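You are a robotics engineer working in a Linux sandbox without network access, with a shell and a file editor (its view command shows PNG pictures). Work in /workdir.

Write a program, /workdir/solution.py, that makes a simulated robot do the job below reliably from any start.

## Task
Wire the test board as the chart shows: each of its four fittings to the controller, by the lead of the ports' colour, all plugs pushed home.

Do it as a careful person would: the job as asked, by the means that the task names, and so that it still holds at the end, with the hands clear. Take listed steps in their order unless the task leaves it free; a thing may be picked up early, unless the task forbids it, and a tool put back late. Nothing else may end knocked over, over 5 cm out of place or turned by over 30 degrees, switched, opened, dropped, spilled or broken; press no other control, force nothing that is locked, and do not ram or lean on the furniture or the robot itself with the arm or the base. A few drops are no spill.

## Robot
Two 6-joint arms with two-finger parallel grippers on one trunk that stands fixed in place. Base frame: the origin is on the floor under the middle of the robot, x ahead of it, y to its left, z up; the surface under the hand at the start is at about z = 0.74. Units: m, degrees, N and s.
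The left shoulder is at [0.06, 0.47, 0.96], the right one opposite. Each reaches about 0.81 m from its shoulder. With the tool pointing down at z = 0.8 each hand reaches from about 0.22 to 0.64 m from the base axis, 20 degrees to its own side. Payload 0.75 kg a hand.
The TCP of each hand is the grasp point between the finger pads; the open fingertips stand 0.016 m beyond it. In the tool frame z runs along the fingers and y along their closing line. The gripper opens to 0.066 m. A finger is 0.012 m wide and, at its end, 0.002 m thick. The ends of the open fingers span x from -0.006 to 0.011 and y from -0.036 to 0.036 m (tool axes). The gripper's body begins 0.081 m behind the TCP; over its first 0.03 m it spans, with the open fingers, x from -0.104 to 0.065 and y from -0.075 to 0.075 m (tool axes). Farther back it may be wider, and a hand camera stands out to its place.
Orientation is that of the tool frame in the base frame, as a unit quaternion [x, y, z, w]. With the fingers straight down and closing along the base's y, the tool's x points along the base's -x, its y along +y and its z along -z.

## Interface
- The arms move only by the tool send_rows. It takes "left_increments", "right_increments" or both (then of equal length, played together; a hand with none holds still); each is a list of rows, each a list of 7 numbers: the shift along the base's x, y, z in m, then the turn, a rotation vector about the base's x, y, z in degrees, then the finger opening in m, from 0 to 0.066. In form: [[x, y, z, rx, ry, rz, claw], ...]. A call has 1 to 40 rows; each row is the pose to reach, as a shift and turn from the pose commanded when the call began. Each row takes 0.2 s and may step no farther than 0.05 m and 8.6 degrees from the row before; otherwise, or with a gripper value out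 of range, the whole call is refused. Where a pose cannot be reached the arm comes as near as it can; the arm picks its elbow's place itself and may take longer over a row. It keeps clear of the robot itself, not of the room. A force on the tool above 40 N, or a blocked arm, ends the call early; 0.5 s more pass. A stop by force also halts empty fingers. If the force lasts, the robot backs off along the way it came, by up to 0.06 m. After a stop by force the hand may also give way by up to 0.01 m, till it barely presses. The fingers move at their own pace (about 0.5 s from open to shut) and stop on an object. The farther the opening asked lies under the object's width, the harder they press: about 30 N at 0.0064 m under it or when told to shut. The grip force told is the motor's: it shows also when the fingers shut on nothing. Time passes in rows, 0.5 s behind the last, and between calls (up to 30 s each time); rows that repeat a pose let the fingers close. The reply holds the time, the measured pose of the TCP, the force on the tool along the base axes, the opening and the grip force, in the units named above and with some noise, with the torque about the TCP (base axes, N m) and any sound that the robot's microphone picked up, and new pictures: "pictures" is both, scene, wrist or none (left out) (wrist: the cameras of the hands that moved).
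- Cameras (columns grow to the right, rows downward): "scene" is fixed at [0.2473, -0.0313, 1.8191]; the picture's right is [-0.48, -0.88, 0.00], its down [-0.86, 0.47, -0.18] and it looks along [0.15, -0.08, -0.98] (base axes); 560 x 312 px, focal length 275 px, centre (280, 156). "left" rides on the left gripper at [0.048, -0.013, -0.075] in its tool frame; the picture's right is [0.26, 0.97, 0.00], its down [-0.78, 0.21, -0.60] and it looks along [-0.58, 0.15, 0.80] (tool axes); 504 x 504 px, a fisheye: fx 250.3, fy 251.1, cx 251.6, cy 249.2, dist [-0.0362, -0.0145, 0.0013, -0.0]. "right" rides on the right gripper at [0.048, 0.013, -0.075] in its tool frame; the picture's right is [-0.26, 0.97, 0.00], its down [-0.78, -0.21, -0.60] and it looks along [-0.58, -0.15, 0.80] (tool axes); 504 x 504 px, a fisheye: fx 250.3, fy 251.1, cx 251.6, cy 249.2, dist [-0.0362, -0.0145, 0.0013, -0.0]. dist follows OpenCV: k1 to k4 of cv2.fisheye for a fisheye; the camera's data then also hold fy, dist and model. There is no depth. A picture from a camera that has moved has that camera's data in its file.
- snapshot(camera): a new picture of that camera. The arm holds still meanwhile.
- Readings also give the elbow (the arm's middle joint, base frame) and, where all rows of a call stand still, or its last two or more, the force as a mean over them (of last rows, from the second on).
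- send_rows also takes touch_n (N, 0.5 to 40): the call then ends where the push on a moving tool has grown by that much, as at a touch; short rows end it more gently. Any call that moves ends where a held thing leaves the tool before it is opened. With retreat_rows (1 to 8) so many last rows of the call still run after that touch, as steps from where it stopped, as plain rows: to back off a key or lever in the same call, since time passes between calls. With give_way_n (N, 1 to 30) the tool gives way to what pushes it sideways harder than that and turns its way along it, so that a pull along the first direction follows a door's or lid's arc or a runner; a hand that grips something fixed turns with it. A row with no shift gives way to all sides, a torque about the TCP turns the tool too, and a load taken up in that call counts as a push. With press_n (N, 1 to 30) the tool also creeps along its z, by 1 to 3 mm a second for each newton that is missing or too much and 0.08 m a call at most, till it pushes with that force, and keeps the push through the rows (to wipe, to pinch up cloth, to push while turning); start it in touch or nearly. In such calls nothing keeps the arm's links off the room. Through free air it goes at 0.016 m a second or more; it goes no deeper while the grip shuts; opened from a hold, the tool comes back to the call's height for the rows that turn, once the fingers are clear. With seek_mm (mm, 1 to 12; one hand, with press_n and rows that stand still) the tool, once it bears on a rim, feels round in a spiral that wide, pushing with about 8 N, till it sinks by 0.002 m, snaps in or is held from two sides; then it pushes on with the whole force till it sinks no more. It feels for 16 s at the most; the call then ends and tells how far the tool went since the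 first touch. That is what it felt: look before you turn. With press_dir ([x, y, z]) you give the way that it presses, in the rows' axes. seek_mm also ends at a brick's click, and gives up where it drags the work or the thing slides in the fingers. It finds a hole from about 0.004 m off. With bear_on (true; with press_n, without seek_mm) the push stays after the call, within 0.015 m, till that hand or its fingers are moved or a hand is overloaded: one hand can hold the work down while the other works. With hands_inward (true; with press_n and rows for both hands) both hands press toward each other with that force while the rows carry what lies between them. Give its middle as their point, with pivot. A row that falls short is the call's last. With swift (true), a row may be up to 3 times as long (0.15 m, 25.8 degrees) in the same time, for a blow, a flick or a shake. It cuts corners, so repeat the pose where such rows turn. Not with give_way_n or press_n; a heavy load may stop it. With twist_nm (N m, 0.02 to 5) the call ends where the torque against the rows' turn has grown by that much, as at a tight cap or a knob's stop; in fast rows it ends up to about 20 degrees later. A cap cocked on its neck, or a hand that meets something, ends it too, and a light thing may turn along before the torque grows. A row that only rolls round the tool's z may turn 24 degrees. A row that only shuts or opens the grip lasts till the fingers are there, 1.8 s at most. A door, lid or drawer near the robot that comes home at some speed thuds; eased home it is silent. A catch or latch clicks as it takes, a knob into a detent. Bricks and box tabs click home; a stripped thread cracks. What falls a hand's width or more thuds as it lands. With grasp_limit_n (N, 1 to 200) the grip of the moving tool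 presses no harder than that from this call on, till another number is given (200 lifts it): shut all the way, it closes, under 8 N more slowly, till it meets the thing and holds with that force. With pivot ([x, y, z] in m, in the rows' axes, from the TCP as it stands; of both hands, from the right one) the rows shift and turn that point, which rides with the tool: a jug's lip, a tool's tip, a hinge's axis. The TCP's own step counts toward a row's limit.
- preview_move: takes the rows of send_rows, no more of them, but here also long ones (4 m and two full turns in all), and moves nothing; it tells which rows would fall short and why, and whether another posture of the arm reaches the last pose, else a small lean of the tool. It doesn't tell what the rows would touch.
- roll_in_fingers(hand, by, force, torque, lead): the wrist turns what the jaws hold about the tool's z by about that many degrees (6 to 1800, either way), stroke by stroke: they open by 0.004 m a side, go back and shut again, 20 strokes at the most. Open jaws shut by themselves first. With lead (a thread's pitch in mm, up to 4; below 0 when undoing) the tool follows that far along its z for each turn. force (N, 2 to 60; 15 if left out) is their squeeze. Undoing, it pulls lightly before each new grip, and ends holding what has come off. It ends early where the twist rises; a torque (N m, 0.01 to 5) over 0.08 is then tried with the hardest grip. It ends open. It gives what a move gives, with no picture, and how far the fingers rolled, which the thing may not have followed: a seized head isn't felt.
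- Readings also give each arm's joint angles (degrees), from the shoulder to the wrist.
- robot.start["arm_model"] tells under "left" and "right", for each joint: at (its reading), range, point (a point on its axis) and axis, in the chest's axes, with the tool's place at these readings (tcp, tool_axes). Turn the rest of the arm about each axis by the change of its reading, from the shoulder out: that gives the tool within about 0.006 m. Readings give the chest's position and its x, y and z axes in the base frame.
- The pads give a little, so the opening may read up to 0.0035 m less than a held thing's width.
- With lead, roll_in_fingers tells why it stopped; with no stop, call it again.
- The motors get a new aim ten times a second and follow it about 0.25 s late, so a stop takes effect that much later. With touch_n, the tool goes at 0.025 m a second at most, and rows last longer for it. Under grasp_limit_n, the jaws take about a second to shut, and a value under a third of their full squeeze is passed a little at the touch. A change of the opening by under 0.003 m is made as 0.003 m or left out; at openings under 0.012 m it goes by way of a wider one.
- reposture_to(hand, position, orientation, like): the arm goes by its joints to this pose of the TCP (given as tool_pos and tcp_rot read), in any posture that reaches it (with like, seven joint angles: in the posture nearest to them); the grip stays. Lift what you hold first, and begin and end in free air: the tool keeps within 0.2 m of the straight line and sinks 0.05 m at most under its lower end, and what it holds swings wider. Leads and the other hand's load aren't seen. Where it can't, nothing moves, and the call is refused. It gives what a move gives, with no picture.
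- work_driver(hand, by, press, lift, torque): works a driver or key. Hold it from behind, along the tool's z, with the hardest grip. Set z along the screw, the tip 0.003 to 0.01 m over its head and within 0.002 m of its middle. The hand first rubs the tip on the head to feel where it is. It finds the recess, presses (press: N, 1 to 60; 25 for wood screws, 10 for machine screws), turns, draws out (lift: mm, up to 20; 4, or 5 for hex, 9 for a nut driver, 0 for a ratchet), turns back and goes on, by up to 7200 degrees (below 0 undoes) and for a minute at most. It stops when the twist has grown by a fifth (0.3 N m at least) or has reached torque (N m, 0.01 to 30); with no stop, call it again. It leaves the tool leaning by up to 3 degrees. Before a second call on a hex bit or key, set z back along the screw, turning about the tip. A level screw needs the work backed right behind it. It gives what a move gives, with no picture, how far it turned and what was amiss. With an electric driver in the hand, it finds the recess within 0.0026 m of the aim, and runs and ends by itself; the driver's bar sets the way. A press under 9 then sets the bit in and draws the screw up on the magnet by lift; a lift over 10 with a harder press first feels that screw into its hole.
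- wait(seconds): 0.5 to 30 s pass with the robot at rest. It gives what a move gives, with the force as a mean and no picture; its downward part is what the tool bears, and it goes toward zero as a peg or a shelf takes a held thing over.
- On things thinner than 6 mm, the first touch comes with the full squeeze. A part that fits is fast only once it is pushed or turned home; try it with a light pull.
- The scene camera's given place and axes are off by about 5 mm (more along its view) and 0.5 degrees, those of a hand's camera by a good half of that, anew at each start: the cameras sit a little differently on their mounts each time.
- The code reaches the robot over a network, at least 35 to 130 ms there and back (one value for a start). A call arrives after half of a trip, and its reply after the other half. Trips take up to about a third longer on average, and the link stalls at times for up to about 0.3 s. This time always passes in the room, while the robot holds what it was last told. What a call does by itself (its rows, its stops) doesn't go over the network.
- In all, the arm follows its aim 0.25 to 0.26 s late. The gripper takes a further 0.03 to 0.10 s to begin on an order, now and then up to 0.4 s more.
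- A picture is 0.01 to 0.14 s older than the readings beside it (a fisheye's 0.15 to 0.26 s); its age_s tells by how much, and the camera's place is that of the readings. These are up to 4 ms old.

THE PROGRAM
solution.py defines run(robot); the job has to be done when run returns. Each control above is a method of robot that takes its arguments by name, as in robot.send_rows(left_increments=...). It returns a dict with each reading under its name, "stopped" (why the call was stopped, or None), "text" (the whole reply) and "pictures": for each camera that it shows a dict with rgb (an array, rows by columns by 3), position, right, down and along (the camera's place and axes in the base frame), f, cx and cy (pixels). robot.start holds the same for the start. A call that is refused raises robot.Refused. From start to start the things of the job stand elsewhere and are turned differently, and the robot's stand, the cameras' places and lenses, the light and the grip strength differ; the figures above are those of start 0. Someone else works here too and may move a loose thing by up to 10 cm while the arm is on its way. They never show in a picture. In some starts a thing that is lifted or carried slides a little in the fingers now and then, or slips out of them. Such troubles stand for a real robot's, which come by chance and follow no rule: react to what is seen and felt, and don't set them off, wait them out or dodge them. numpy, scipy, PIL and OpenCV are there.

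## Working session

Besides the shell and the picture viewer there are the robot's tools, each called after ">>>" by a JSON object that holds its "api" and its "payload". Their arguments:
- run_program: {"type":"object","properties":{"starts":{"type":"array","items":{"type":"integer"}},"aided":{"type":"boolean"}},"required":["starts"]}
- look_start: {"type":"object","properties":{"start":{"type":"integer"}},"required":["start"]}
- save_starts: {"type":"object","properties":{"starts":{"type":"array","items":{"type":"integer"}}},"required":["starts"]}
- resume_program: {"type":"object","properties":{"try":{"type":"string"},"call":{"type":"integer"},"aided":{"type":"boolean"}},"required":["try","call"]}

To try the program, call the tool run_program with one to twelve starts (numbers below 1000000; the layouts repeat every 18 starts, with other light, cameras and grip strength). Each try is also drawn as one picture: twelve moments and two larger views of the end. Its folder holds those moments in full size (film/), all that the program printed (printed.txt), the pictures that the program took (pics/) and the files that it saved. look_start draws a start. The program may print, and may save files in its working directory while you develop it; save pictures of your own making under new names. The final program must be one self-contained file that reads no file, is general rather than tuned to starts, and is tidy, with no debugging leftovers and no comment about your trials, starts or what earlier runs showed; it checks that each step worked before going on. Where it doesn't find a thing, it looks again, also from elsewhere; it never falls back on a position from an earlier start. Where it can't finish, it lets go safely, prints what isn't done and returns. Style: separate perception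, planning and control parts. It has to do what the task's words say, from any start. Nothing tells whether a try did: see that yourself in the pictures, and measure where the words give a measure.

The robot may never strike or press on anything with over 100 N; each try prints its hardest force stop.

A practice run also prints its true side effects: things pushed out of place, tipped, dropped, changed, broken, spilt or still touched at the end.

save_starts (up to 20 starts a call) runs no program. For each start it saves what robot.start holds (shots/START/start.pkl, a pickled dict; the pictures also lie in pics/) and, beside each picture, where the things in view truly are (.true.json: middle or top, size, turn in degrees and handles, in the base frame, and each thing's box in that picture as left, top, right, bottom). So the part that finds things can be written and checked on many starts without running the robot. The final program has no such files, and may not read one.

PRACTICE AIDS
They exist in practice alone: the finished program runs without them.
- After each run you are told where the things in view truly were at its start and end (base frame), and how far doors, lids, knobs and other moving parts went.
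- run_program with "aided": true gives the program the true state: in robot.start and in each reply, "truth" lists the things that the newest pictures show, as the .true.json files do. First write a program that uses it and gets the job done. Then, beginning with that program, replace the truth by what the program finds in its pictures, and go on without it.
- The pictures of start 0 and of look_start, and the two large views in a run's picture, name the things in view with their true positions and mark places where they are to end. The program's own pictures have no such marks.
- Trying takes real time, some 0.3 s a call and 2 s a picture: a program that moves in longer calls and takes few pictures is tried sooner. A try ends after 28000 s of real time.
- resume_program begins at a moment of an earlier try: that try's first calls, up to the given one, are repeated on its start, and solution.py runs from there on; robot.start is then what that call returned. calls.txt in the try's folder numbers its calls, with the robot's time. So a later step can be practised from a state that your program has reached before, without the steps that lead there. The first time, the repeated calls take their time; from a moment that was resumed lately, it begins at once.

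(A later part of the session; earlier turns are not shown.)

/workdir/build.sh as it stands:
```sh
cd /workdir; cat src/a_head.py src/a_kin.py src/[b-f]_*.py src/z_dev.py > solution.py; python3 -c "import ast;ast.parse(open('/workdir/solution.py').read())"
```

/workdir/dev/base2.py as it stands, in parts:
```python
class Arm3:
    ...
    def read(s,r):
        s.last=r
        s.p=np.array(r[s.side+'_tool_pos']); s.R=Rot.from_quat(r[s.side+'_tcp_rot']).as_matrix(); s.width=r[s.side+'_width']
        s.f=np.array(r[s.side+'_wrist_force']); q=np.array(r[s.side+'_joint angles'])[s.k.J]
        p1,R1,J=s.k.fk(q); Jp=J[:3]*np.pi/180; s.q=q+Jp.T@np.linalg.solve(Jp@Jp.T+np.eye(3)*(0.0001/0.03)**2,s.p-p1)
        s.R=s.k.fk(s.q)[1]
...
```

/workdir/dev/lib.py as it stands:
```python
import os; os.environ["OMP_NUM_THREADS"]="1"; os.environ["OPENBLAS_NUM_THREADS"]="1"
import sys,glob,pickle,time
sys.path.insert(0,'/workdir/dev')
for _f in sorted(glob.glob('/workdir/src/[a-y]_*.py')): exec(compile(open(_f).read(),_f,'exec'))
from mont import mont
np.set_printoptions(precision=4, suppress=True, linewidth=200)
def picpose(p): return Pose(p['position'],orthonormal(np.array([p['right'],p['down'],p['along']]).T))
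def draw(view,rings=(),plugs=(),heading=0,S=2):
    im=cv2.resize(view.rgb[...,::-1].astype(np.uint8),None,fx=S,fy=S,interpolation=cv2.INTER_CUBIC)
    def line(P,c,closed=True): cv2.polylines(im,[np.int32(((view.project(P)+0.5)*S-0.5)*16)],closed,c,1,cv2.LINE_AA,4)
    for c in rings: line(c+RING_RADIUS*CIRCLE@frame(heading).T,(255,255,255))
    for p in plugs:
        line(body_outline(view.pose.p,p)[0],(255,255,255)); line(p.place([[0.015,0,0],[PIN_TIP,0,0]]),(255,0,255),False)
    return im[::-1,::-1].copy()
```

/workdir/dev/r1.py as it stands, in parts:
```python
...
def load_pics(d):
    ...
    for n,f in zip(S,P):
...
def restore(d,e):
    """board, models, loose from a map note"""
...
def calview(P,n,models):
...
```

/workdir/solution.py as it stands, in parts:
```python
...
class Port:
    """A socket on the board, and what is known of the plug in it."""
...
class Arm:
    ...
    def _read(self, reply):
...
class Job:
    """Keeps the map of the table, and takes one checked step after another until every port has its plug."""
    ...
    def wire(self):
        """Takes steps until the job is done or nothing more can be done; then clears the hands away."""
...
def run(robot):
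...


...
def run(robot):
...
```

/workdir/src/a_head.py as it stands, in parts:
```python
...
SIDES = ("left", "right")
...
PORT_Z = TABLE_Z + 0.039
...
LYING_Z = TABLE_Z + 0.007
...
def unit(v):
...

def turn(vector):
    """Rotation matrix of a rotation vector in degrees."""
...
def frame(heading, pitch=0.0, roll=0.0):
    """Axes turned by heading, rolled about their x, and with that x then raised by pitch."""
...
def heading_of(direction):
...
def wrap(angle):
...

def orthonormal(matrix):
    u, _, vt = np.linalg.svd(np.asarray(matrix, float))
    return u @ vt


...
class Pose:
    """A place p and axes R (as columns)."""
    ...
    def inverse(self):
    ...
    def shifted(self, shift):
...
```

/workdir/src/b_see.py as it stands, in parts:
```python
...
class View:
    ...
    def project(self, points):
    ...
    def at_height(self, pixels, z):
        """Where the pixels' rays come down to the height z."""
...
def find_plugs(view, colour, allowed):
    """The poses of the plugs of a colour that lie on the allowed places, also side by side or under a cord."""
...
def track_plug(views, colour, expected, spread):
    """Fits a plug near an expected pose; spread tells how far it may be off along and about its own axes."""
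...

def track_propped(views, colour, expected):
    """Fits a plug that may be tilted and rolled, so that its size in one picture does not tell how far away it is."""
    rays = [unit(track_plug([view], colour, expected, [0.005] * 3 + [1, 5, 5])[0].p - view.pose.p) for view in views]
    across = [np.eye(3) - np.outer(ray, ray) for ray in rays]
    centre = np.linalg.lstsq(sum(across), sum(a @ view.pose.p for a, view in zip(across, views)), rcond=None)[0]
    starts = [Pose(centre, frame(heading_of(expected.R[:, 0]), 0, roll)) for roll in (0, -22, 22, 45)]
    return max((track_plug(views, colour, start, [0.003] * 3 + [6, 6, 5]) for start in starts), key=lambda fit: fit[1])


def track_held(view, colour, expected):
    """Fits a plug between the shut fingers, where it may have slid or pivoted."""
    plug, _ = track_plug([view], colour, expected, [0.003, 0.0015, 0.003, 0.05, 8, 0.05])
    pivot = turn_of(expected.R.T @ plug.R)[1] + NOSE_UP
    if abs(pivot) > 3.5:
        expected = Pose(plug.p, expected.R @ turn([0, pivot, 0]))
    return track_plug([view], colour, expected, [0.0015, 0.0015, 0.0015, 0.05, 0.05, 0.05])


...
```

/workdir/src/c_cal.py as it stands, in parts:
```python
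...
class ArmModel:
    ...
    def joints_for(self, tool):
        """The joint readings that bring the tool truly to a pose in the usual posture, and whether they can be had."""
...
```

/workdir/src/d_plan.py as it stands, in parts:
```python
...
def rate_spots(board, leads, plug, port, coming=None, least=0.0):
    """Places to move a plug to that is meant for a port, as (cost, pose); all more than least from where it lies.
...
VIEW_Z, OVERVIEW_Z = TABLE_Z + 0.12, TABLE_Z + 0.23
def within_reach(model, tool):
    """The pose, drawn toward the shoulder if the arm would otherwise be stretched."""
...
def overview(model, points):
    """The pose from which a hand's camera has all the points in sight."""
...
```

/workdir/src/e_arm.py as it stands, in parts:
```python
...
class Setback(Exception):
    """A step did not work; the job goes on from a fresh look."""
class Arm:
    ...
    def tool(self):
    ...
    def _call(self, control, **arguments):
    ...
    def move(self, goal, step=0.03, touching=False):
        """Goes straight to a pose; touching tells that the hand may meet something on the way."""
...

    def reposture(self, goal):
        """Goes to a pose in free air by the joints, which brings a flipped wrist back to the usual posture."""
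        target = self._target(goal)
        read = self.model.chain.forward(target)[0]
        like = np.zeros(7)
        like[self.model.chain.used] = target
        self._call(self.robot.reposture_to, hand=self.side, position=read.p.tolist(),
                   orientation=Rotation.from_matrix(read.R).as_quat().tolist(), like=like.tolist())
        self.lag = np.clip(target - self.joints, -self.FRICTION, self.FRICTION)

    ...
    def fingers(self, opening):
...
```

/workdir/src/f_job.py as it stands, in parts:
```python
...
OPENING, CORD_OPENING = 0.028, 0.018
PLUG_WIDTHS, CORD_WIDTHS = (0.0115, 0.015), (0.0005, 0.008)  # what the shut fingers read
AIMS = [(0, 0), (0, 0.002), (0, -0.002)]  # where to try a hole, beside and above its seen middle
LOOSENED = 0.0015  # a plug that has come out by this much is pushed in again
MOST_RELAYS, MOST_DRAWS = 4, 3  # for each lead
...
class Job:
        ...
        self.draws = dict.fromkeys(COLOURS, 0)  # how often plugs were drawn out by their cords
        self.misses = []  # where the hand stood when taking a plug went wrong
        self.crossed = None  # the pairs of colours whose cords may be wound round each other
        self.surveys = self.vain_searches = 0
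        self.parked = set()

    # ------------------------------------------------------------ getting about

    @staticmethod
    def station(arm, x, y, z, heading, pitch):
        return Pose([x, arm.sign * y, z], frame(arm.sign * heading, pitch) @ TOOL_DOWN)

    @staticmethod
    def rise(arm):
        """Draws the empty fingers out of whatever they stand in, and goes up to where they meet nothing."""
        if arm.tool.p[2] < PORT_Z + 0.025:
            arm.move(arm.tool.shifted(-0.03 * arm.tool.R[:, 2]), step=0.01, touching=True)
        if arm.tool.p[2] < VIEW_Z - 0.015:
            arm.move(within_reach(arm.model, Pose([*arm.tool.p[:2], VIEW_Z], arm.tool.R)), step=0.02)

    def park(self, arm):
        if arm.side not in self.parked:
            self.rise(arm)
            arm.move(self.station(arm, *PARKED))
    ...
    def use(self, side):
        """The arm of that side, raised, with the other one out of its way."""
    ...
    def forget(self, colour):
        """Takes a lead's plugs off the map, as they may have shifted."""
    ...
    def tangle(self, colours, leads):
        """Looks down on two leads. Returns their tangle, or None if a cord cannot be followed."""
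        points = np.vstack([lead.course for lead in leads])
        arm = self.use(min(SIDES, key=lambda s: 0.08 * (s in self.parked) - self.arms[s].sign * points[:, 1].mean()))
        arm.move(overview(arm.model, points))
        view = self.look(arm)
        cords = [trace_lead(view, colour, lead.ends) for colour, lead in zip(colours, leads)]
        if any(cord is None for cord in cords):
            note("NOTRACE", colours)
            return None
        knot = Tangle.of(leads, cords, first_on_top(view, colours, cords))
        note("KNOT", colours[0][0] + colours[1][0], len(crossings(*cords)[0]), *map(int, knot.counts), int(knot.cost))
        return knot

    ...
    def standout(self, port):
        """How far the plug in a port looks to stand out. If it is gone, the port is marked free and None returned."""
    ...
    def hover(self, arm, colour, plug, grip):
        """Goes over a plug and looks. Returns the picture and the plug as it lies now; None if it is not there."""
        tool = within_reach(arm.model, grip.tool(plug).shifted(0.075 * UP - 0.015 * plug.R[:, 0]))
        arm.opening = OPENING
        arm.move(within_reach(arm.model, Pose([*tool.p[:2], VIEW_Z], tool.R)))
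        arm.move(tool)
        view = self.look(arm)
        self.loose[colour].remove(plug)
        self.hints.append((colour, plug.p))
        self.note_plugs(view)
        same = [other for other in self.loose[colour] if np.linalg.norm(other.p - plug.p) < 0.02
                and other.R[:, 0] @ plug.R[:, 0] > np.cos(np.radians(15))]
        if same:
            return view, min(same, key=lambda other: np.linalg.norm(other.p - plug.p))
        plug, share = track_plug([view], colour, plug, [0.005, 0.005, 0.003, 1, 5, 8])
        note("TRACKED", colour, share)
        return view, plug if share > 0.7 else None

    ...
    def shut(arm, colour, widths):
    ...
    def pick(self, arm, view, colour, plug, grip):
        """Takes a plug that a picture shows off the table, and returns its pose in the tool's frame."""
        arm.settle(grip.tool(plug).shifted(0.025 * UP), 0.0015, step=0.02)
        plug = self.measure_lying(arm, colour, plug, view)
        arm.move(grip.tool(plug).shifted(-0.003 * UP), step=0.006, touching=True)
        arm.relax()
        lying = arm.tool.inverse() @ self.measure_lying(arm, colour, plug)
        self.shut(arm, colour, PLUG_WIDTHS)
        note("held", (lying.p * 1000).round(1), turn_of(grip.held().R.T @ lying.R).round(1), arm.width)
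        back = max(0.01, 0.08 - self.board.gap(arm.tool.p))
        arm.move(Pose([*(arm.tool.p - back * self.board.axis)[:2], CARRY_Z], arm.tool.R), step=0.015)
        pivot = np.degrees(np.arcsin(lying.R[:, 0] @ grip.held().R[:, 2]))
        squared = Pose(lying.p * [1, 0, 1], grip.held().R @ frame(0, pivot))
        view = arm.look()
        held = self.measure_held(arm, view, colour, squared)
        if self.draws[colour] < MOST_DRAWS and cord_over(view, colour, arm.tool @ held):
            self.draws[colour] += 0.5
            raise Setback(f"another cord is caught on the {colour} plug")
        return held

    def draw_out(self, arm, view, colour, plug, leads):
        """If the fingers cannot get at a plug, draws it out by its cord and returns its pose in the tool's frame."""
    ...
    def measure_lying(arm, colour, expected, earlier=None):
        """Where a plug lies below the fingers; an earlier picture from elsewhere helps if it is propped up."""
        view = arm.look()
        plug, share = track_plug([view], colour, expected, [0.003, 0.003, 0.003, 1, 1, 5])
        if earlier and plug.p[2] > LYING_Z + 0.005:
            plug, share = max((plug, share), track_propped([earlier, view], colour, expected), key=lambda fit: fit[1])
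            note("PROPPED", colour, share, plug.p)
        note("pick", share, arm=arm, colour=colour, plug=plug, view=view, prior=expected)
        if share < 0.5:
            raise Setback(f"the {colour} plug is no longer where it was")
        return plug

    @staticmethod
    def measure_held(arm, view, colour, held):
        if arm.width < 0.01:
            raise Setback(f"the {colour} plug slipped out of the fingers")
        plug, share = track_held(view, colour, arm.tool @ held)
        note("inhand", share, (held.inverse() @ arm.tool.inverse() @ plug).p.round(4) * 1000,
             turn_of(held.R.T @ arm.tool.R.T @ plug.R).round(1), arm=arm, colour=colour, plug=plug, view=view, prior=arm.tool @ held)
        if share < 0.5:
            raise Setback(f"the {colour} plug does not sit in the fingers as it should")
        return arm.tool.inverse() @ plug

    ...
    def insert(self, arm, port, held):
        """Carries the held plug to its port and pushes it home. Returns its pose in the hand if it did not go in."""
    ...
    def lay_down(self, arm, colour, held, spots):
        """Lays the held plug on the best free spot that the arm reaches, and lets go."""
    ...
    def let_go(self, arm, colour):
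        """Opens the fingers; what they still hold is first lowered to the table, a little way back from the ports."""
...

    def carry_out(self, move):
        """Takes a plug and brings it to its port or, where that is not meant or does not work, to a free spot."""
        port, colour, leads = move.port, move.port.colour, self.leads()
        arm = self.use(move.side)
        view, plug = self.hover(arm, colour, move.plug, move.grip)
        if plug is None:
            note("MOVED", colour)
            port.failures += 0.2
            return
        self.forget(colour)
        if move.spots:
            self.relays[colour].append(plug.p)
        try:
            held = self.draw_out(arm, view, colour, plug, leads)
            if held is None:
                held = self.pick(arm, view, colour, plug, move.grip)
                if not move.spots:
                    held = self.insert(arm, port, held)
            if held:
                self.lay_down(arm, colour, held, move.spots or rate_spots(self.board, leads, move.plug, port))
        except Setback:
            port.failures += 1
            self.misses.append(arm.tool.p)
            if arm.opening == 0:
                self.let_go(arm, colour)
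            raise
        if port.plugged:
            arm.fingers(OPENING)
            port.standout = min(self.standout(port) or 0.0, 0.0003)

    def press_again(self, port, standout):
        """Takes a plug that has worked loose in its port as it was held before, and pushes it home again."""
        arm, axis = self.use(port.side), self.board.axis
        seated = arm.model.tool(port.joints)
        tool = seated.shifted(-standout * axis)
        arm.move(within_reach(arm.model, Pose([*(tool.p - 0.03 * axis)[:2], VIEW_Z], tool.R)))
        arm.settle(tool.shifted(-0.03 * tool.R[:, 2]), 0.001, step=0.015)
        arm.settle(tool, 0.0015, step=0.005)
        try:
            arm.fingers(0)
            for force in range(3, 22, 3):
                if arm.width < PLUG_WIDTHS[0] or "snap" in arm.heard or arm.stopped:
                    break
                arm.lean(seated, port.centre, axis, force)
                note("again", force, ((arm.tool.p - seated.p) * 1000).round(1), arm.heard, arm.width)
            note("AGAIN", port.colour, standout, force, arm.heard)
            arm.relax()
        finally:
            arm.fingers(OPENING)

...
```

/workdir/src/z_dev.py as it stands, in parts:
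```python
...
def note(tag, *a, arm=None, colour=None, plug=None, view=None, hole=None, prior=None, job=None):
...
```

```bash
cd /workdir; cat > dev/u2.py <<'E'
from r1 import *
d='runs/027_start64'; LOG,C,P=load_pics(d)
M=[e for e in LOG if e['tag']=='map']
def prop(views,colour,expected,tilts=(0,-30,30),rolls=(0,-22,22,45),turns=(0,)):
    rays = [unit(track_plug([view], colour, expected, [0.005] * 3 + [1, 5, 5])[0].p - view.pose.p) for view in views]
    across = [np.eye(3) - np.outer(ray, ray) for ray in rays]
    centre = np.linalg.lstsq(sum(across), sum(a @ view.pose.p for a, view in zip(across, views)), rcond=None)[0]
    print(' centre',centre)
    out=[]
    for t,r,h in itertools.product(tilts,rolls,turns):
        p,s=track_plug(views,colour,Pose(centre,frame(heading_of(expected.R[:,0])+h,t)@turn([r,0,0])),[0.003]*3+[6,6,5]); out.append((s,t,r,h,p))
    out.sort(key=lambda o:-o[0])
    for s,t,r,h,p in out[:4]: print('  %.2f'%s,t,r,h,p.p,'head %d pitch %d roll %d'%(heading_of(p.R[:,0]),np.degrees(np.arcsin(p.R[2,0])),np.degrees(np.arcsin(p.R[2,1]))))
for a,b_,in ((553,559),(559,565),(548,553),(565,571)):
    e=[m for m in M if m['n']<b_][-1]; b,models,loose=restore(d,e)
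    V=[calview(P,n,models) for n in (a,b_)]
    print(a,b_,[ (t['centre'],t['yaw'],t['tilt']) for t in C[b_-1][2]['truth'] if t['name']=='green plug'][:2], V[0].pose.p,V[1].pose.p)
    plug=max(loose['green'],key=lambda p:p.p[1]); t0=time.time()
    prop(V,'green',plug); print(time.time()-t0)
E
python3 dev/u2.py
```

```text
553 559 [([0.479, -0.289, 0.779], -93.0, 90), ([0.406, 0.066, 0.756], -30.0, 62)] [ 0.4092 -0.0326  0.8656] [ 0.3505 -0.0163  0.8704]
 centre [0.4098 0.0757 0.7402]
  0.51 30 -22 0 [0.4091 0.0728 0.7425] head 41 pitch 34 roll 1
  0.51 0 45 0 [0.4088 0.0654 0.7516] head 67 pitch -7 roll 32
  0.51 -30 45 0 [0.4089 0.0723 0.7428] head 44 pitch 29 roll 2
  0.50 30 0 0 [0.409  0.0726 0.7425] head 42 pitch 32 roll 2
1.6167161464691162
559 565 [([0.479, -0.289, 0.779], -93.0, 90), ([0.406, 0.066, 0.756], -30.0, 62)] [ 0.3505 -0.0163  0.8704] [ 0.4002 -0.0356  0.8647]
 centre [0.4107 0.0642 0.7518]
  0.92 0 -22 0 [0.4099 0.0652 0.7566] head 76 pitch -27 roll -49
  0.90 -30 0 0 [0.4098 0.0651 0.7566] head 76 pitch -27 roll 27
  0.89 0 0 0 [0.4098 0.0651 0.7566] head 76 pitch -28 roll 27
  0.89 0 45 0 [0.4098 0.0651 0.7566] head 76 pitch -28 roll 27
1.6389198303222656
548 553 [([0.479, -0.289, 0.779], -93.0, 90), ([0.406, 0.066, 0.756], -30.0, 62)] [ 0.3118 -0.0297  0.9249] [ 0.4087 -0.0324  0.8654]
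 centre [0.4156 0.0704 0.7483]
  0.84 -30 22 0 [0.4103 0.0652 0.756 ] head 76 pitch -28 roll 27
  0.84 -30 45 0 [0.4103 0.0652 0.756 ] head 76 pitch -28 roll 27
  0.59 30 0 0 [0.4181 0.0723 0.7437] head 156 pitch 48 roll -26
  0.59 30 -22 0 [0.4181 0.0723 0.7438] head 156 pitch 48 roll -26
1.6053016185760498
565 571 [([0.479, -0.289, 0.779], -93.0, 90), ([0.406, 0.066, 0.756], -30.0, 62)] [ 0.4003 -0.0357  0.8647] [ 0.3532 -0.0186  0.869 ]
 centre [0.4101 0.0745 0.7424]
  0.48 0 0 0 [0.408  0.071  0.7456] head 36 pitch 36 roll 14
  0.47 -30 45 0 [0.4082 0.0709 0.7454] head 37 pitch 36 roll 11
  0.46 0 45 0 [0.4078 0.0699 0.7462] head 40 pitch 31 roll 14
  0.46 0 -22 0 [0.4081 0.071  0.7455] head 36 pitch 36 roll 13
1.6448423862457275
```

```bash
cd /workdir; cat > dev/u2.py <<'E'
from r1 import *
d='runs/027_start64'; LOG,C,P=load_pics(d)
M=[e for e in LOG if e['tag']=='map']
def prop(views,colour,expected):
    out=[]
    for z,t,r in itertools.product((0.004,0.012,0.02),(0,-25,25),(0,45)):
        centre=views[0].at_height(views[0].project(expected.p),LYING_Z+z)
        p,s=track_plug(views,colour,Pose(centre,frame(heading_of(expected.R[:,0]),t)@turn([r,0,0])),[0.003]*3+[8,8,8]); out.append((s,z,t,r,p))
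    out.sort(key=lambda o:-o[0])
    print([round(o[0],2) for o in out])
    for s,t,r,h,p in out[:2]: print('  %.2f'%s,t,r,h,p.p,'head %d pitch %d roll %d'%(heading_of(p.R[:,0]),np.degrees(np.arcsin(p.R[2,0])),np.degrees(np.arcsin(p.R[2,1]))))
for a,b_,in ((553,559),(559,565),(548,553),(565,571),(579,585),(553,553),(559,559)):
    e=[m for m in M if m['n']<b_][-1]; b,models,loose=restore(d,e)
    V=[calview(P,n,models) for n in (a,b_)]
    F=find_plugs(V[0],'green',functools.partial(b.open_table,V[0].pose.p,'green'))
    print(a,b_,[(p.p,heading_of(p.R[:,0])) for p in F])
    if not F: continue
    plug=max(F,key=lambda p:p.p[1]); t0=time.time()
    prop(V,'green',plug); print(time.time()-t0)
E
python3 dev/u2.py
```

```text
553 559 [(array([0.409 , 0.0687, 0.747 ]), np.float64(60.252727796134934))]
[np.float64(0.88), np.float64(0.88), np.float64(0.86), np.float64(0.86), np.float64(0.86), np.float64(0.86), np.float64(0.86), np.float64(0.85), np.float64(0.85), np.float64(0.85), np.float64(0.85), np.float64(0.85), np.float64(0.85), np.float64(0.85), np.float64(0.85), np.float64(0.85), np.float64(0.85), np.float64(0.49)]
  0.88 0.02 25 0 [0.4106 0.0656 0.7552] head 77 pitch -27 roll 27
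  0.88 0.02 25 45 [0.4106 0.0656 0.7552] head 77 pitch -27 roll 27
2.4166011810302734
559 565 [(array([0.4153, 0.0677, 0.747 ]), np.float64(98.61313540248835))]
[np.float64(0.9), np.float64(0.9), np.float64(0.89), np.float64(0.89), np.float64(0.89), np.float64(0.89), np.float64(0.89), np.float64(0.89), np.float64(0.89), np.float64(0.89), np.float64(0.89), np.float64(0.89), np.float64(0.89), np.float64(0.89), np.float64(0.89), np.float64(0.88), np.float64(0.38), np.float64(0.37)]
  0.90 0.004 -25 0 [0.4098 0.0651 0.7566] head 76 pitch -27 roll 27
  0.90 0.02 -25 0 [0.4099 0.0653 0.7564] head 76 pitch -28 roll 27
2.5098519325256348
548 553 [(array([0.4159, 0.0698, 0.747 ]), np.float64(101.22498260325352))]
[np.float64(0.85), np.float64(0.85), np.float64(0.85), np.float64(0.84), np.float64(0.84), np.float64(0.84), np.float64(0.84), np.float64(0.84), np.float64(0.84), np.float64(0.84), np.float64(0.84), np.float64(0.83), np.float64(0.82), np.float64(0.82), np.float64(0.81), np.float64(0.81), np.float64(0.46), np.float64(0.46)]
  0.85 0.004 0 45 [0.4103 0.0651 0.756 ] head 76 pitch -28 roll 27
  0.85 0.004 25 45 [0.4103 0.0653 0.7559] head 77 pitch -28 roll 27
2.4851324558258057
565 571 [(array([0.4087, 0.069 , 0.747 ]), np.float64(61.46624483594291))]
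[np.float64(0.85), np.float64(0.85), np.float64(0.83), np.float64(0.83), np.float64(0.83), np.float64(0.82), np.float64(0.82), np.float64(0.82), np.float64(0.82), np.float64(0.82), np.float64(0.81), np.float64(0.81), np.float64(0.81), np.float64(0.81), np.float64(0.47), np.float64(0.47), np.float64(0.46), np.float64(0.44)]
  0.85 0.02 0 45 [0.4097 0.0633 0.7583] head 76 pitch -28 roll 27
  0.85 0.02 25 45 [0.4097 0.0633 0.7584] head 76 pitch -28 roll 27
2.383394479751587
579 585 [(array([0.4093, 0.07  , 0.747 ]), np.float64(59.89091479611556))]
[np.float64(0.75), np.float64(0.75), np.float64(0.73), np.float64(0.73), np.float64(0.73), np.float64(0.73), np.float64(0.73), np.float64(0.73), np.float64(0.73), np.float64(0.73), np.float64(0.73), np.float64(0.73), np.float64(0.73), np.float64(0.73), np.float64(0.73), np.float64(0.73), np.float64(0.73), np.float64(0.4)]
  0.75 0.02 0 0 [0.4101 0.0651 0.7553] head 76 pitch -27 roll 30
  0.75 0.02 25 0 [0.4101 0.065  0.7553] head 76 pitch -27 roll 30
1.729184865951538
553 553 [(array([0.4088, 0.069 , 0.747 ]), np.float64(60.20699739811248))]
[np.float64(0.96), np.float64(0.94), np.float64(0.94), np.float64(0.93), np.float64(0.93), np.float64(0.91), np.float64(0.91), np.float64(0.91), np.float64(0.9), np.float64(0.9), np.float64(0.88), np.float64(0.71), np.float64(0.7), np.float64(0.7), np.float64(0.7), np.float64(0.7), np.float64(0.7), np.float64(0.47)]
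  0.96 0.012 -25 45 [0.4099 0.0643 0.756 ] head 75 pitch -26 roll 28
  0.94 0.012 25 45 [0.41   0.0645 0.756 ] head 75 pitch -27 roll 28
1.2752668857574463
559 559 [(array([0.4152, 0.0675, 0.747 ]), np.float64(97.7035916124966))]
[np.float64(0.89), np.float64(0.89), np.float64(0.89), np.float64(0.89), np.float64(0.89), np.float64(0.89), np.float64(0.89), np.float64(0.89), np.float64(0.88), np.float64(0.88), np.float64(0.88), np.float64(0.88), np.float64(0.85), np.float64(0.75), np.float64(0.57), np.float64(0.55), np.float64(0.47), np.float64(0.29)]
  0.89 0.004 0 45 [0.4106 0.0662 0.7552] head 78 pitch -26 roll 28
  0.89 0.004 -25 45 [0.4105 0.0661 0.7553] head 78 pitch -26 roll 28
1.2379460334777832
```

```bash
cd /workdir; nproc; (python3 dev/u1.py 026 027 > tmp/u1_old.txt 2>&1); python3 - <<'E'
p='/workdir/src/b_see.py'; s=open(p).read()
a=s.index('def track_propped'); b=s.index('def track_held')
s=s[:a]+'''def track_propped(views, colour, rough):
    """Fits a plug that may be raised, tilted and rolled, from a rough pose that was found in the first picture."""
    pixel, heading = views[0].project(rough.p), heading_of(rough.R[:, 0])
    starts = [Pose(views[0].at_height(pixel, LYING_Z + height), frame(heading, 0, roll))
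              for height in (0.003, 0.01, 0.018, 0.028) for roll in (0, 45)]
    return max((track_plug(views, colour, start, [0.003] * 3 + [8] * 3) for start in starts), key=lambda fit: fit[1])


'''+s[b:]
open(p,'w').write(s)
E
python3 dev/u1.py 026 027 > tmp/u1_new.txt 2>&1; paste -d'\n' <(grep ' R ' tmp/u1_old.txt) <(grep ' R ' tmp/u1_new.txt | sed 's/.*two/                                                                     new/') | cut -c1-150
```

```text
2
026_start59 420 R r truez 17 tilt 6 one [-2. 12. 15.] 0.72 two [4. 1. 1.] 0.95 pitch 4 roll 24 dh -2 0.5s
                                                                     new [4. 1. 1.] 0.95 pitch 4 roll 24 dh -2 0.6s
026_start59 504 R r truez 17 tilt 6 one [-2. 11. 14.] 0.72 two [4. 1. 3.] 0.96 pitch 3 roll 22 dh -2 0.5s
                                                                     new [4. 1. 3.] 0.96 pitch 3 roll 22 dh -2 0.6s
026_start59 524 R r truez 12 tilt 1 one [-3. 14. 16.] 0.64 two [3. 3. 4.] 0.95 pitch -2 roll 23 dh 0 0.4s
                                                                     new [3. 3. 4.] 0.95 pitch -2 roll 23 dh 0 0.6s
026_start61 435 R r truez 24 tilt 21 one [1. 1. 4.] 0.9 two [2. 2. 1.] 0.94 pitch 20 roll -5 dh 2 0.4s
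                                                                     new [2. 2. 1.] 0.94 pitch 21 roll -5 dh 2 0.6s
027_start62 443 R r truez 1 tilt 0 one [-2.  3.  4.] 0.8 two [0. 3. 1.] 0.79 pitch 0 roll -13 dh 0 0.7s
                                                                     new [-0.  3.  1.] 0.8 pitch 0 roll -12 dh 0 1.0s
027_start70 315 R r truez 0 tilt 0 one [8. 6. 0.] 0.0 two [7. 6. 1.] 0.0 pitch 0 roll 0 dh 17 0.2s
                                                                     new [6. 5. 3.] 0.0 pitch 0 roll 0 dh 17 0.1s
027_start70 338 R y truez 2 tilt 7 one [-3. -0.  3.] 1.0 two [-2. -0.  1.] 0.99 pitch 4 roll 0 dh 0 0.7s
                                                                     new [-2. -0.  2.] 0.99 pitch -1 roll 3 dh 0 1.2s
027_start70 422 R y truez 8 tilt -10 one [-4. -0.  3.] 0.93 two [-6. -1.  5.] 0.67 pitch -19 roll 11 dh 3 0.7s
                                                                     new [-6. -1.  5.] 0.66 pitch -19 roll 11 dh 3 1.2s
027_start70 590 R r truez 3 tilt 0 one [-3. -0.  1.] 1.0 two [-4. -0.  1.] 1.0 pitch 0 roll -51 dh 0 0.7s
                                                                     new [-4. -0.  1.] 1.0 pitch 0 roll -51 dh 0 1.2s
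027_start70 608 R r truez 3 tilt 0 one [-4. -1.  2.] 1.0 two [-4. -1.  2.] 0.96 pitch -3 roll -47 dh 0 0.6s
                                                                     new [-4. -1.  2.] 0.97 pitch -3 roll -45 dh 0 1.2s
027_start70 626 R r truez 3 tilt 0 one [-4. -1.  2.] 1.0 two [-3. -1.  1.] 1.0 pitch -1 roll -44 dh 0 0.7s
                                                                     new [-3. -1.  1.] 1.0 pitch -1 roll -44 dh 0 1.1s
027_start70 644 R r truez 3 tilt 0 one [-2. -0.  1.] 1.0 two [-3. -1.  1.] 0.86 pitch -3 roll 48 dh 0 0.5s
                                                                     new [-3. -1.  1.] 0.86 pitch -3 roll 48 dh 0 1.1s
027_start70 662 R r truez 3 tilt 0 one [-3. -0.  1.] 1.0 two [-3. -0.  2.] 0.95 pitch -2 roll 45 dh 0 0.4s
                                                                     new [-3. -0.  2.] 0.95 pitch -2 roll 45 dh 0 1.2s
```

```bash
cd /workdir; python3 - <<'E'
p='/workdir/src/f_job.py'; s=open(p).read()
def rep(a,b):
    global s
    assert s.count(a)==1,(s.count(a),a)
    s=s.replace(a,b)
rep('''PLUG_WIDTHS, CORD_WIDTHS = (0.0115, 0.015), (0.0005, 0.008)  # what the shut fingers read
''','''PLUG_WIDTHS, CORD_WIDTHS = (0.0115, 0.015), (0.0005, 0.008)  # what the shut fingers read
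EDGEWISE_WIDTHS = (0.0115, 0.0195)  # the same for a plug that lies rolled onto an edge
''')
rep('''        if arm.tool.p[2] < PORT_Z + 0.025:
            arm.move(arm.tool.shifted(-0.03 * arm.tool.R[:, 2]), step=0.01, touching=True)
        if arm.tool.p[2] < VIEW_Z - 0.015:
            arm.move(within_reach(arm.model, Pose([*arm.tool.p[:2], VIEW_Z], arm.tool.R)), step=0.02)
''','''        try:
            if arm.tool.p[2] < PORT_Z + 0.025:
                arm.move(arm.tool.shifted(-0.03 * arm.tool.R[:, 2]), step=0.01, touching=True)
            if arm.tool.p[2] < VIEW_Z - 0.015:
                arm.move(within_reach(arm.model, Pose([*arm.tool.p[:2], VIEW_Z], arm.tool.R)), step=0.02)
        except Setback:
            arm.lift(VIEW_Z - arm.tool.p[2])
''')
rep('''        """Looks down on two leads. Returns their tangle, or None if a cord cannot be followed."""
        points = np.vstack([lead.course for lead in leads])
        arm = self.use(min(SIDES, key=lambda s: 0.08 * (s in self.parked) - self.arms[s].sign * points[:, 1].mean()))
        arm.move(overview(arm.model, points))
''','''        """Looks down on two leads. Returns their tangle, or None if their cords cannot be seen and followed."""
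        points = np.vstack([lead.course for lead in leads])
        sides = [side for side, model in self.models.items() if model.joints_for(overview(model, points))[1]]
        if not sides:
            return None
        arm = self.use(min(sides, key=lambda s: 0.08 * (s in self.parked) - self.arms[s].sign * points[:, 1].mean()))
        arm.move(overview(arm.model, points))
''')
a=s.index("        same = [other for other in self.loose[colour] if np.linalg.norm(other.p - plug.p) < 0.02"); b=s.index("    @staticmethod\n    def shut")
s=s[:a]+'''        near = sorted((other for other in self.loose[colour] if np.linalg.norm(other.p - plug.p) < 0.02),
                      key=lambda other: np.linalg.norm(other.p - plug.p))
        for other in near:
            if turn_between(other, plug) < 15:
                return view, other
        tracked, share = track_plug([view], colour, plug, [0.005, 0.005, 0.003, 1, 5, 8])
        if near and share < 0.7:
            tracked, share = track_propped([view], colour, near[0])
        note("TRACKED", colour, share, turn_between(tracked, plug))
        return view, tracked if share > 0.7 and turn_between(tracked, plug) < 30 else None

'''+s[b:]
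rep('''        self.shut(arm, colour, PLUG_WIDTHS)
''','''        self.shut(arm, colour, EDGEWISE_WIDTHS if np.abs(lying.R[1, 1:]).min() > 0.35 else PLUG_WIDTHS)
''')
rep('''        if earlier and plug.p[2] > LYING_Z + 0.005:
''','''        if earlier and (share < 0.7 or plug.p[2] > LYING_Z + 0.005):
''')
rep('''    def measure_held(arm, view, colour, held):
        if arm.width < 0.01:
            raise Setback(f"the {colour} plug slipped out of the fingers")
        plug, share = track_held(view, colour, arm.tool @ held)
''','''    def measure_held(arm, view, colour, held):
        """The pose of the plug in the tool's frame. A roll about its round pin does not count."""
        if arm.width < 0.01:
            raise Setback(f"the {colour} plug slipped out of the fingers")
        rolled = Pose(np.zeros(3), frame(0, 0, 45 if arm.width > PLUG_WIDTHS[1] else 0))
        plug, share = track_held(view, colour, arm.tool @ held @ rolled)
        plug = plug @ rolled.inverse()
''')
a=s.index("    def carry_out(self, move):"); b=s.index("    def press_again")
s=s[:a]+'''    def bring(self, arm, move):
        """Takes a plug and brings it to its port or, where that is not meant or does not work, to a free spot."""
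        port, colour, leads = move.port, move.port.colour, self.leads()
        view, plug = self.hover(arm, colour, move.plug, move.grip)
        if plug is None:
            note("MOVED", colour)
            port.failures += 0.2
            return
        self.forget(colour)
        if move.spots:
            self.relays[colour].append(plug.p)
        held = self.draw_out(arm, view, colour, plug, leads)
        if held is None:
            held = self.pick(arm, view, colour, plug, move.grip)
            if not move.spots:
                held = self.insert(arm, port, held)
        if held:
            self.lay_down(arm, colour, held, move.spots or rate_spots(self.board, leads, move.plug, port))

    def carry_out(self, move):
        """Makes a move and checks a plug that it puts in. If it goes wrong, that is noted and the hand lets go."""
        arm, port = self.use(move.side), move.port
        try:
            self.bring(arm, move)
        except Setback:
            port.failures += 1
            self.misses.append(arm.tool.p)
            if arm.opening == 0:
                self.let_go(arm, port.colour)
            raise
        if port.plugged:
            arm.fingers(OPENING)
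            port.standout = min(self.standout(port) or 0.0, 0.0003)

'''+s[b:]
open(p,'w').write(s)

p='/workdir/src/a_head.py'; s=open(p).read()
rep('''def orthonormal(matrix):''','''def turn_between(one, other):
    """By how much two poses point different ways, seen from above."""
    return abs(wrap(heading_of(one.R[:, 0]) - heading_of(other.R[:, 0])))


def orthonormal(matrix):''')
open(p,'w').write(s)

p='/workdir/src/e_arm.py'; s=open(p).read()
rep('''    def reposture(self, goal):''','''    def lift(self, height):
        """Goes straight up, as far as the arm can follow."""
        rows = [[0, 0, float(z), 0, 0, 0, float(self.opening)] for z in np.linspace(0, height, 8)]
        self._call(self.robot.send_rows, **{f"{self.side}_increments": rows})
        self.lag = np.zeros(6)

    def reposture(self, goal):''')
open(p,'w').write(s)
E
sh build.sh; python3 dev/s.py 027 69 | cut -c1-250 | head -20; cat runs/027_start69/calls.txt | tail -3; grep -n "PLAN\|SETBACK" runs/027_start69/notes.txt | head -20
```

```text
027_start69 451 KNOT@25(rg 1 0 1 0) KNOT@27(rb 0 0 0 0) KNOT@29(gb 2 -1 -1 0) 
  29 r454,139,26>365 l30 c6~ LAY@41([0.478, 0.202, 0.747] 0.371) h KNOT@51(rg 1 0 1 0) KNOT@53(gb 2 -1 -1 0) 
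  53 b460,-96,-34>-10 r30 c2 +12 b:-2.1 KNOT@92(rg 1 0 1 0) KNOT@94(gb 1 -1 0 0) 
  94 b427,-146,-33>-124 r25 c0 DROP@107(5 7) SETBACK@111(blue plug slipped out of fingers) h KNOT@118(rg 1 0 1 0) KNOT@120(gb 1 -1 0 0) 
  120 g406,87,-3>41 l30 c1 DRAW@123(green 4.5 3.0 0.082 10) CORDW@129(0.003) LAY@130([0.433, 0.04, 0.747] 0.559) h NOTRACE@140(('red', 'green')) KNOT@142(gb 1 -1 0 0) 
  142 g419,72,16>41 l20 c2~ DRAW@145(green 4.0 2.4 0.093 10) SETBACK@152(fingers shut to 0.0000 m, which is) h? h NOTRACE@160(('red', 'green')) KNOT@162(gb 1 -1 0 0) 
  162 r384,172,89>367 l15 c1 +15 r:0.3 h KNOT@200(rg 1 0 1 0) KNOT@202(gb 1 -1 0 0) 
  202 r485,154,-47>91 l20 c11~ LAY@215([0.455, 0.177, 0.747] 0.7) h KNOT@225(rg 1 0 1 0) KNOT@227(gb 1 -1 0 0) 
  227 y347,287,26>142 l25 c0 +12 y:0.1 KNOT@264(rg 1 0 1 0) KNOT@266(gb 1 -1 0 0) 
  266 b484,-132,-29>-123 r25 c0 DRAW@270(blue 4.0 1.4 0.052 20) CORDW@276(0.003) LAY@277([0.459, -0.137, 0.747] 0.725) h KNOT@288(rg 1 0 1 0) KNOT@290(gb 1 -1 0 0) 
  290 g373,-69,-67>-233 l30 c6~ LAY@303([0.476, 0.066, 0.747] 0.728) h KNOT@313(rg 1 0 1 0) KNOT@315(gb 0 0 0 0) 
  315 g492,64,-7>-233 l30 c10~ LAY@327([0.402, 0.028, 0.747] 0.694) h? h KNOT@339(rg 1 0 1 0) KNOT@341(gb 0 0 0 0) 
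  341 g447,272,63>41 l30 c1 DROP@354(0 6) +12 g:-0.6 KNOT@378(rg 0 0 0 0) SETBACK@378(left hand does not reach [ 0.462 -) KNOT@380(rg 0 0 0 0) SETBACK@380(left hand does not reach [ 0.462 -) KNOT@382(rg 0 0 0 0) SETBACK@382(left hand does not reach [
450 799.2 s snapshot
451 802.8 s send_rows
452 802.9 s snapshot
5:29 PLAN red [0.454 0.139 0.747] 26 to [0.542 0.365 0.779] left 30 0 0 6.4 0 True 
17:53 PLAN blue [ 0.46  -0.096  0.747] -34 to [ 0.544 -0.01   0.779] right 30 0 0 2.2 0 False 
46:94 PLAN blue [ 0.427 -0.146  0.747] -33 to [ 0.545 -0.124  0.779] right 25 0 0 0.0 0 False 
55:111 SETBACK the blue plug slipped out of the fingers 
60:120 PLAN green [0.406 0.087 0.747] -3 to [0.543 0.041 0.779] left 30 0 0 0.7 0 False 
70:142 PLAN green [0.419 0.072 0.747] 16 to [0.542 0.041 0.779] left 20 0 0 2.4 0 True 
74:152 SETBACK the fingers shut to 0.0000 m, which is not the green lead 
80:162 PLAN red [0.384 0.172 0.747] 89 to [0.538 0.367 0.779] left 15 0 0 1.0 0 False 
109:202 PLAN red [0.485 0.154 0.747] -47 to [0.541 0.091 0.779] left 20 0 0 11.3 0 True 
122:227 PLAN yellow [0.347 0.287 0.747] 26 to [0.54  0.142 0.779] left 25 0 0 0.3 0 False 
151:266 PLAN blue [ 0.484 -0.132  0.747] -29 to [ 0.543 -0.123  0.78 ] right 25 0 0 0.0 0 False 
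161:290 PLAN green [ 0.373 -0.069  0.747] -67 to [ 0.545 -0.233  0.78 ] left 30 0 0 6.2 0 True 
174:315 PLAN green [0.492 0.064 0.747] -7 to [ 0.545 -0.233  0.78 ] left 30 0 0 9.6 0 True 
187:341 PLAN green [0.447 0.272 0.747] 63 to [0.541 0.041 0.78 ] left 30 0 0 0.7 0 False 
215:378 SETBACK the left hand does not reach [ 0.462 -0.062  0.97 ] 
217:380 SETBACK the left hand does not reach [ 0.462 -0.062  0.97 ] 
219:382 SETBACK the left hand does not reach [ 0.462 -0.062  0.97 ] 
221:384 SETBACK the left hand does not reach [ 0.462 -0.062  0.97 ] 
223:386 SETBACK the left hand does not reach [ 0.462 -0.062  0.97 ] 
225:388 SETBACK the left hand does not reach [ 0.462 -0.062  0.97 ] 
```

>>> {"api": "resume_program", "payload": {"try": "027_start64", "call": 557, "aided": true}}

```text
start 64: the program crashed; ended at 893 s after 0 calls; force stops 0; side effects: none; picture: runs/028_start64/film.png
truly, at the start (base frame, m): red lead middle [0.342, -0.026, 0.745]; red plug middle [0.419, 0.069, 0.747], turned -53.0 degrees; red plug middle [0.449, 0.016, 0.747], turned -52.0 degrees; yellow lead middle [0.283, 0.259, 0.743]; yellow plug middle [0.399, 0.284, 0.747], turned -93.0 degrees; yellow plug middle [0.397, 0.224, 0.747], turned -93.0 degrees; blue lead middle [0.325, -0.139, 0.743]; blue plug middle [0.414, -0.217, 0.747], turned -118.0 degrees; blue plug middle [0.442, -0.164, 0.747], turned -118.0 degrees; green lead middle [0.311, -0.048, 0.744]; green plug middle [0.424, -0.086, 0.747], turned -96.0 degrees; green plug middle [0.427, -0.028, 0.747], turned -92.0 degrees
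truly, at the end (base frame, m): red lead middle [0.394, 0.163, 0.765]; red plug middle [0.479, 0.035, 0.778], turned 91.0 degrees; red plug middle [0.479, 0.31, 0.779], turned 91.0 degrees; yellow lead middle [0.368, 0.145, 0.757]; yellow plug middle [0.479, 0.2, 0.779], turned -90.0 degrees; yellow plug middle [0.479, 0.085, 0.779], turned -90.0 degrees; blue lead middle [0.368, -0.121, 0.758]; blue plug middle [0.479, -0.18, 0.778], turned -90.0 degrees; blue plug middle [0.479, -0.065, 0.778], turned -90.0 degrees; green lead middle [0.394, -0.132, 0.768]; green plug middle [0.479, -0.289, 0.779], turned -93.0 degrees; green plug middle [0.406, 0.066, 0.756], turned -30.0 degrees; brown box lid flap middle [0.375, 0.583, 0.741], turned to 0.0 degrees (shut 90.0, open 0.0); brown box right lid wing middle [0.264, 0.681, 0.741], turned to 0.0 degrees (shut 90.0, open 0.0); wiring chart middle [0.755, 0.073, 0.873], turned -92.0 degrees; brown box lid middle [0.375, 0.685, 0.741], turned to 0.0 degrees (shut 90.0, open 0.0)
truly, parts that move: brown box lid flap turns from 90 (shut) to 0 (open) degrees: 0 at the start, 0 to 0 on the way, 0 at the end; brown box lid turns from 90 (shut) to 0 (open) degrees: 0 at the start, 0 to 0 on the way, 0 at the end; brown box right lid wing turns from 90 (shut) to 0 (open) degrees: 0 at the start, 0 to 0 on the way, 0 at the end; brown box left lid wing turns from 90 (shut) to 0 (open) degrees: 0 at the start, 0 to 0 on the way, 0 at the end
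Traceback (most recent call last):
  File "solution.py", line 1848, in run
    _run(_Spy(robot))
    ~~~~^^^^^^^^^^^^^
  File "solution.py", line 1811, in run
    Job(robot).wire()
    ~~~^^^^^^^
  File "solution.py", line 1315, in __init__
    self.arms = {side: Arm(robot, side) for side in SIDES}
                       ~~~^^^^^^^^^^^^^
  File "solution.py", line 1174, in __init__
    self.model = ArmModel(robot.start, side)
                 ~~~~~~~~^^^^^^^^^^^^^^^^^^^
  File "solution.py", line 610, in __init__
    picture = start["pictures"][side]
              ~~~~~~~~~~~~~~~~~^^^^^^
KeyError: 'left'
```

```bash
cd /workdir; cat > dev/mkresume.py <<'E'
import sys,pickle,base64,zlib,numpy as np,subprocess
d='/workdir/runs/'+sys.argv[1]; n=int(sys.argv[2])
LOG,C=pickle.load(open(d+'/log.pkl','rb')); S=pickle.load(open(d+'/start.pkl','rb'))
e=[m for m in LOG if m['tag']=='map' and m['n']<=n][-1]; print('map at',e['n'])
S={k:v for k,v in S.items() if k not in('truth',)}; S['pictures']={k:{a:b for a,b in v.items() if a!='rgb'} for k,v in S['pictures'].items()}
last=next(c[2] for c in C[n-1::-1] if 'left_joint angles' in c[2])
blob=base64.b64encode(zlib.compress(pickle.dumps((S,{k:e[k] for k in('loose','ports','heading','errors')},last)))).decode()
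subprocess.run('sh /workdir/build.sh',shell=True)
open('/workdir/solution.py','a').write('''
import base64,zlib
_S,_E,_L=_pk.loads(zlib.decompress(base64.b64decode("%s")))
def _run(spy):
    spy.start=_S; job=Job(spy); b=job.board; b.heading=_E['heading']; b.refine=lambda:None; job.surveys=1
    for s in SIDES: job.models[s].error=_E['errors'][s]; job.arms[s]._read({**_L,'heard':None}); job.arms[s].opening=OPENING
    for c,p,pl,fl in _E['ports']:
        b.ports.append(Port(c,p)); q=b.ports[-1]; q.plugged=pl; q.side='left' if p[1]>0 else 'right'; q.standout=0.0003
    job.loose={c:[Pose(*x) for x in v] for c,v in _E['loose'].items()}
    job.wire()
'''%blob)
E
python3 dev/mkresume.py 027_start64 556; sed -n 555,560p runs/027_start64/calls.txt
```

```text
map at 556
555 889.1 s send_rows
556 889.1 s snapshot
557 892.9 s send_rows
558 894.2 s send_rows
559 894.3 s snapshot
560 901.2 s send_rows
```

>>> {"api": "resume_program", "payload": {"try": "027_start64", "call": 557, "aided": true}}

```text
start 64: the program ran to its end; ended at 1078 s after 120 calls; force stops 0; side effects: none; picture: runs/029_start64/film.png
truly, at the start (base frame, m): red lead middle [0.342, -0.026, 0.745]; red plug middle [0.419, 0.069, 0.747], turned -53.0 degrees; red plug middle [0.449, 0.016, 0.747], turned -52.0 degrees; yellow lead middle [0.283, 0.259, 0.743]; yellow plug middle [0.399, 0.284, 0.747], turned -93.0 degrees; yellow plug middle [0.397, 0.224, 0.747], turned -93.0 degrees; blue lead middle [0.325, -0.139, 0.743]; blue plug middle [0.414, -0.217, 0.747], turned -118.0 degrees; blue plug middle [0.442, -0.164, 0.747], turned -118.0 degrees; green lead middle [0.311, -0.048, 0.744]; green plug middle [0.424, -0.086, 0.747], turned -96.0 degrees; green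 plug middle [0.427, -0.028, 0.747], turned -92.0 degrees
truly, at the end (base frame, m): red lead middle [0.391, 0.169, 0.767]; red plug middle [0.479, 0.035, 0.778], turned 91.0 degrees; red plug middle [0.479, 0.31, 0.779], turned 91.0 degrees; yellow lead middle [0.368, 0.145, 0.758]; yellow plug middle [0.479, 0.2, 0.779], turned -90.0 degrees; yellow plug middle [0.479, 0.085, 0.779], turned -90.0 degrees; blue lead middle [0.368, -0.121, 0.757]; blue plug middle [0.479, -0.18, 0.778], turned -90.0 degrees; blue plug middle [0.479, -0.065, 0.778], turned -90.0 degrees; green lead middle [0.392, -0.149, 0.764]; green plug middle [0.479, -0.289, 0.779], turned -92.0 degrees; green plug middle [0.479, -0.015, 0.778], turned -90.0 degrees; brown box lid flap middle [0.375, 0.583, 0.741], turned to 0.0 degrees (shut 90.0, open 0.0); brown box lid middle [0.375, 0.685, 0.741], turned to 0.0 degrees (shut 90.0, open 0.0); brown box left lid wing middle [0.486, 0.681, 0.741], turned to 0.0 degrees (shut 90.0, open 0.0)
truly, parts that move: brown box lid flap turns from 90 (shut) to 0 (open) degrees: 0 at the start, 0 to 0 on the way, 0 at the end; brown box right lid wing turns from 90 (shut) to 0 (open) degrees: 0 at the start, 0 to 0 on the way, 0 at the end; brown box lid turns from 90 (shut) to 0 (open) degrees: 0 at the start, 0 to 0 on the way, 0 at the end; brown box right back ear turns from 90 (shut) to 0 (open) degrees: 0 at the start, 0 to 0 on the way, 0 at the end; brown box left lid wing turns from 90 (shut) to 0 (open) degrees: 0 at the start, 0 to 0 on the way, 0 at the end
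```

```bash
cd /workdir; grep -v -E "^[0-9]+ (settle|near|step|map|before|ring)" runs/029_start64/notes.txt | cut -c1-170; python3 dev/mkresume.py 027_start70 601;  sed -n 599,604p runs/027_start70/calls.txt
```

```text
4 KNOT yg 0 0 0 0 
6 KNOT rg 1 1 0 4 
8 KNOT gb 2 0 0 0 
8 PLAN green [0.408 0.069 0.747] 60 to [ 0.5   -0.016  0.779] right 30 0 0 0.7 0 False 
11 TRACKED green 0.8923 17.5614 
11 DRAW green 9.5 6.2 0.044 20 
17 SETBACK the fingers shut to 0.0000 m, which is not the green lead 
21 HINT right green 1 
23 HINT right green 0 
25 KNOT rg 1 1 0 4 
27 KNOT gb 2 0 0 0 
27 PLAN green [0.419 0.066 0.747] 102 to [ 0.5   -0.016  0.779] right 30 -7 -12 4.6 0 False 
30 TRACKED green 0.9265 26.3319 
30 DRAW green 5.3 1.3 0.0619 10 
37 SETBACK the fingers shut to 0.0000 m, which is not the green lead 
41 HINT right green 1 
43 HINT right green 0 
45 KNOT rg 1 1 0 4 
47 KNOT gb 2 0 0 0 
47 PLAN green [0.419 0.066 0.747] 100 to [ 0.5   -0.016  0.779] right 30 0 -12 4.1 0 False 
50 TRACKED green 0.9265 24.9283 
50 DRAW green 4.9 1.8 0.0794 10 
57 SETBACK the fingers shut to 0.0000 m, which is not the green lead 
61 HINT right green 1 
63 HINT right green 0 
65 KNOT rg 1 1 0 4 
67 KNOT gb 2 0 0 0 
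67 PLAN green [0.419 0.067 0.747] 102 to [ 0.5   -0.016  0.779] right 30 -7 -12 4.7 0 False 
70 TRACKED green 0.9412 26.0875 
74 PROPPED green 0.8284 [0.411 0.066 0.756] 
74 pick 0.8284 true [0.407, 0.067, 0.756] yaw 63.0 tilt 62 est-true [ 3.9 -1.  -0.2]
77 pick 0.6269 true [0.409, 0.068, 0.752] yaw 72.0 tilt 74 est-true [ 2.2 -2.3  2.2]
78 held [ 0.9  1.6 13.8] [33.  22.8  2.4] 0.013 
80 inhand 0.8429 [0.3 0.3 1. ] [-0.  -0.1 -0.1] true [0.397, 0.068, 0.809] yaw 64.0 tilt 71 est-true [ 3.9 -2.   0.6]
83 inhand 0.7143 [-1.1  0.1 -0.2] [-0.  -0.  -0.1] true [0.439, -0.015, 0.778] yaw 0.0 tilt 92 est-true [ 2.8 -1.3  0.3]
95 push [ 6.   1.1 -0.6] snap 15 None true [0.479, -0.015, 0.778] yaw 0.0 tilt 92 est-true [ 3.  -0.2  0. ]
101 check green -0.0008 0.0003 False 
103 check green -0.0006 -0.0008 False 
105 check blue -0.0008 0.0003 False 
107 check blue -0.0004 0.0003 False 
109 check green -0.0013 0.0003 False 
112 check red -0.001 0.0003 False 
114 check yellow -0.0008 0.0003 False 
116 check yellow -0.0014 0.0003 False 
118 check red 0.0008 0.0003 False 
119 END 8  
map at 601
599 991.8 s snapshot
600 999.3 s send_rows
601 999.5 s snapshot
602 1002.2 s send_rows
603 1003.5 s send_rows
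604 1003.6 s snapshot
```

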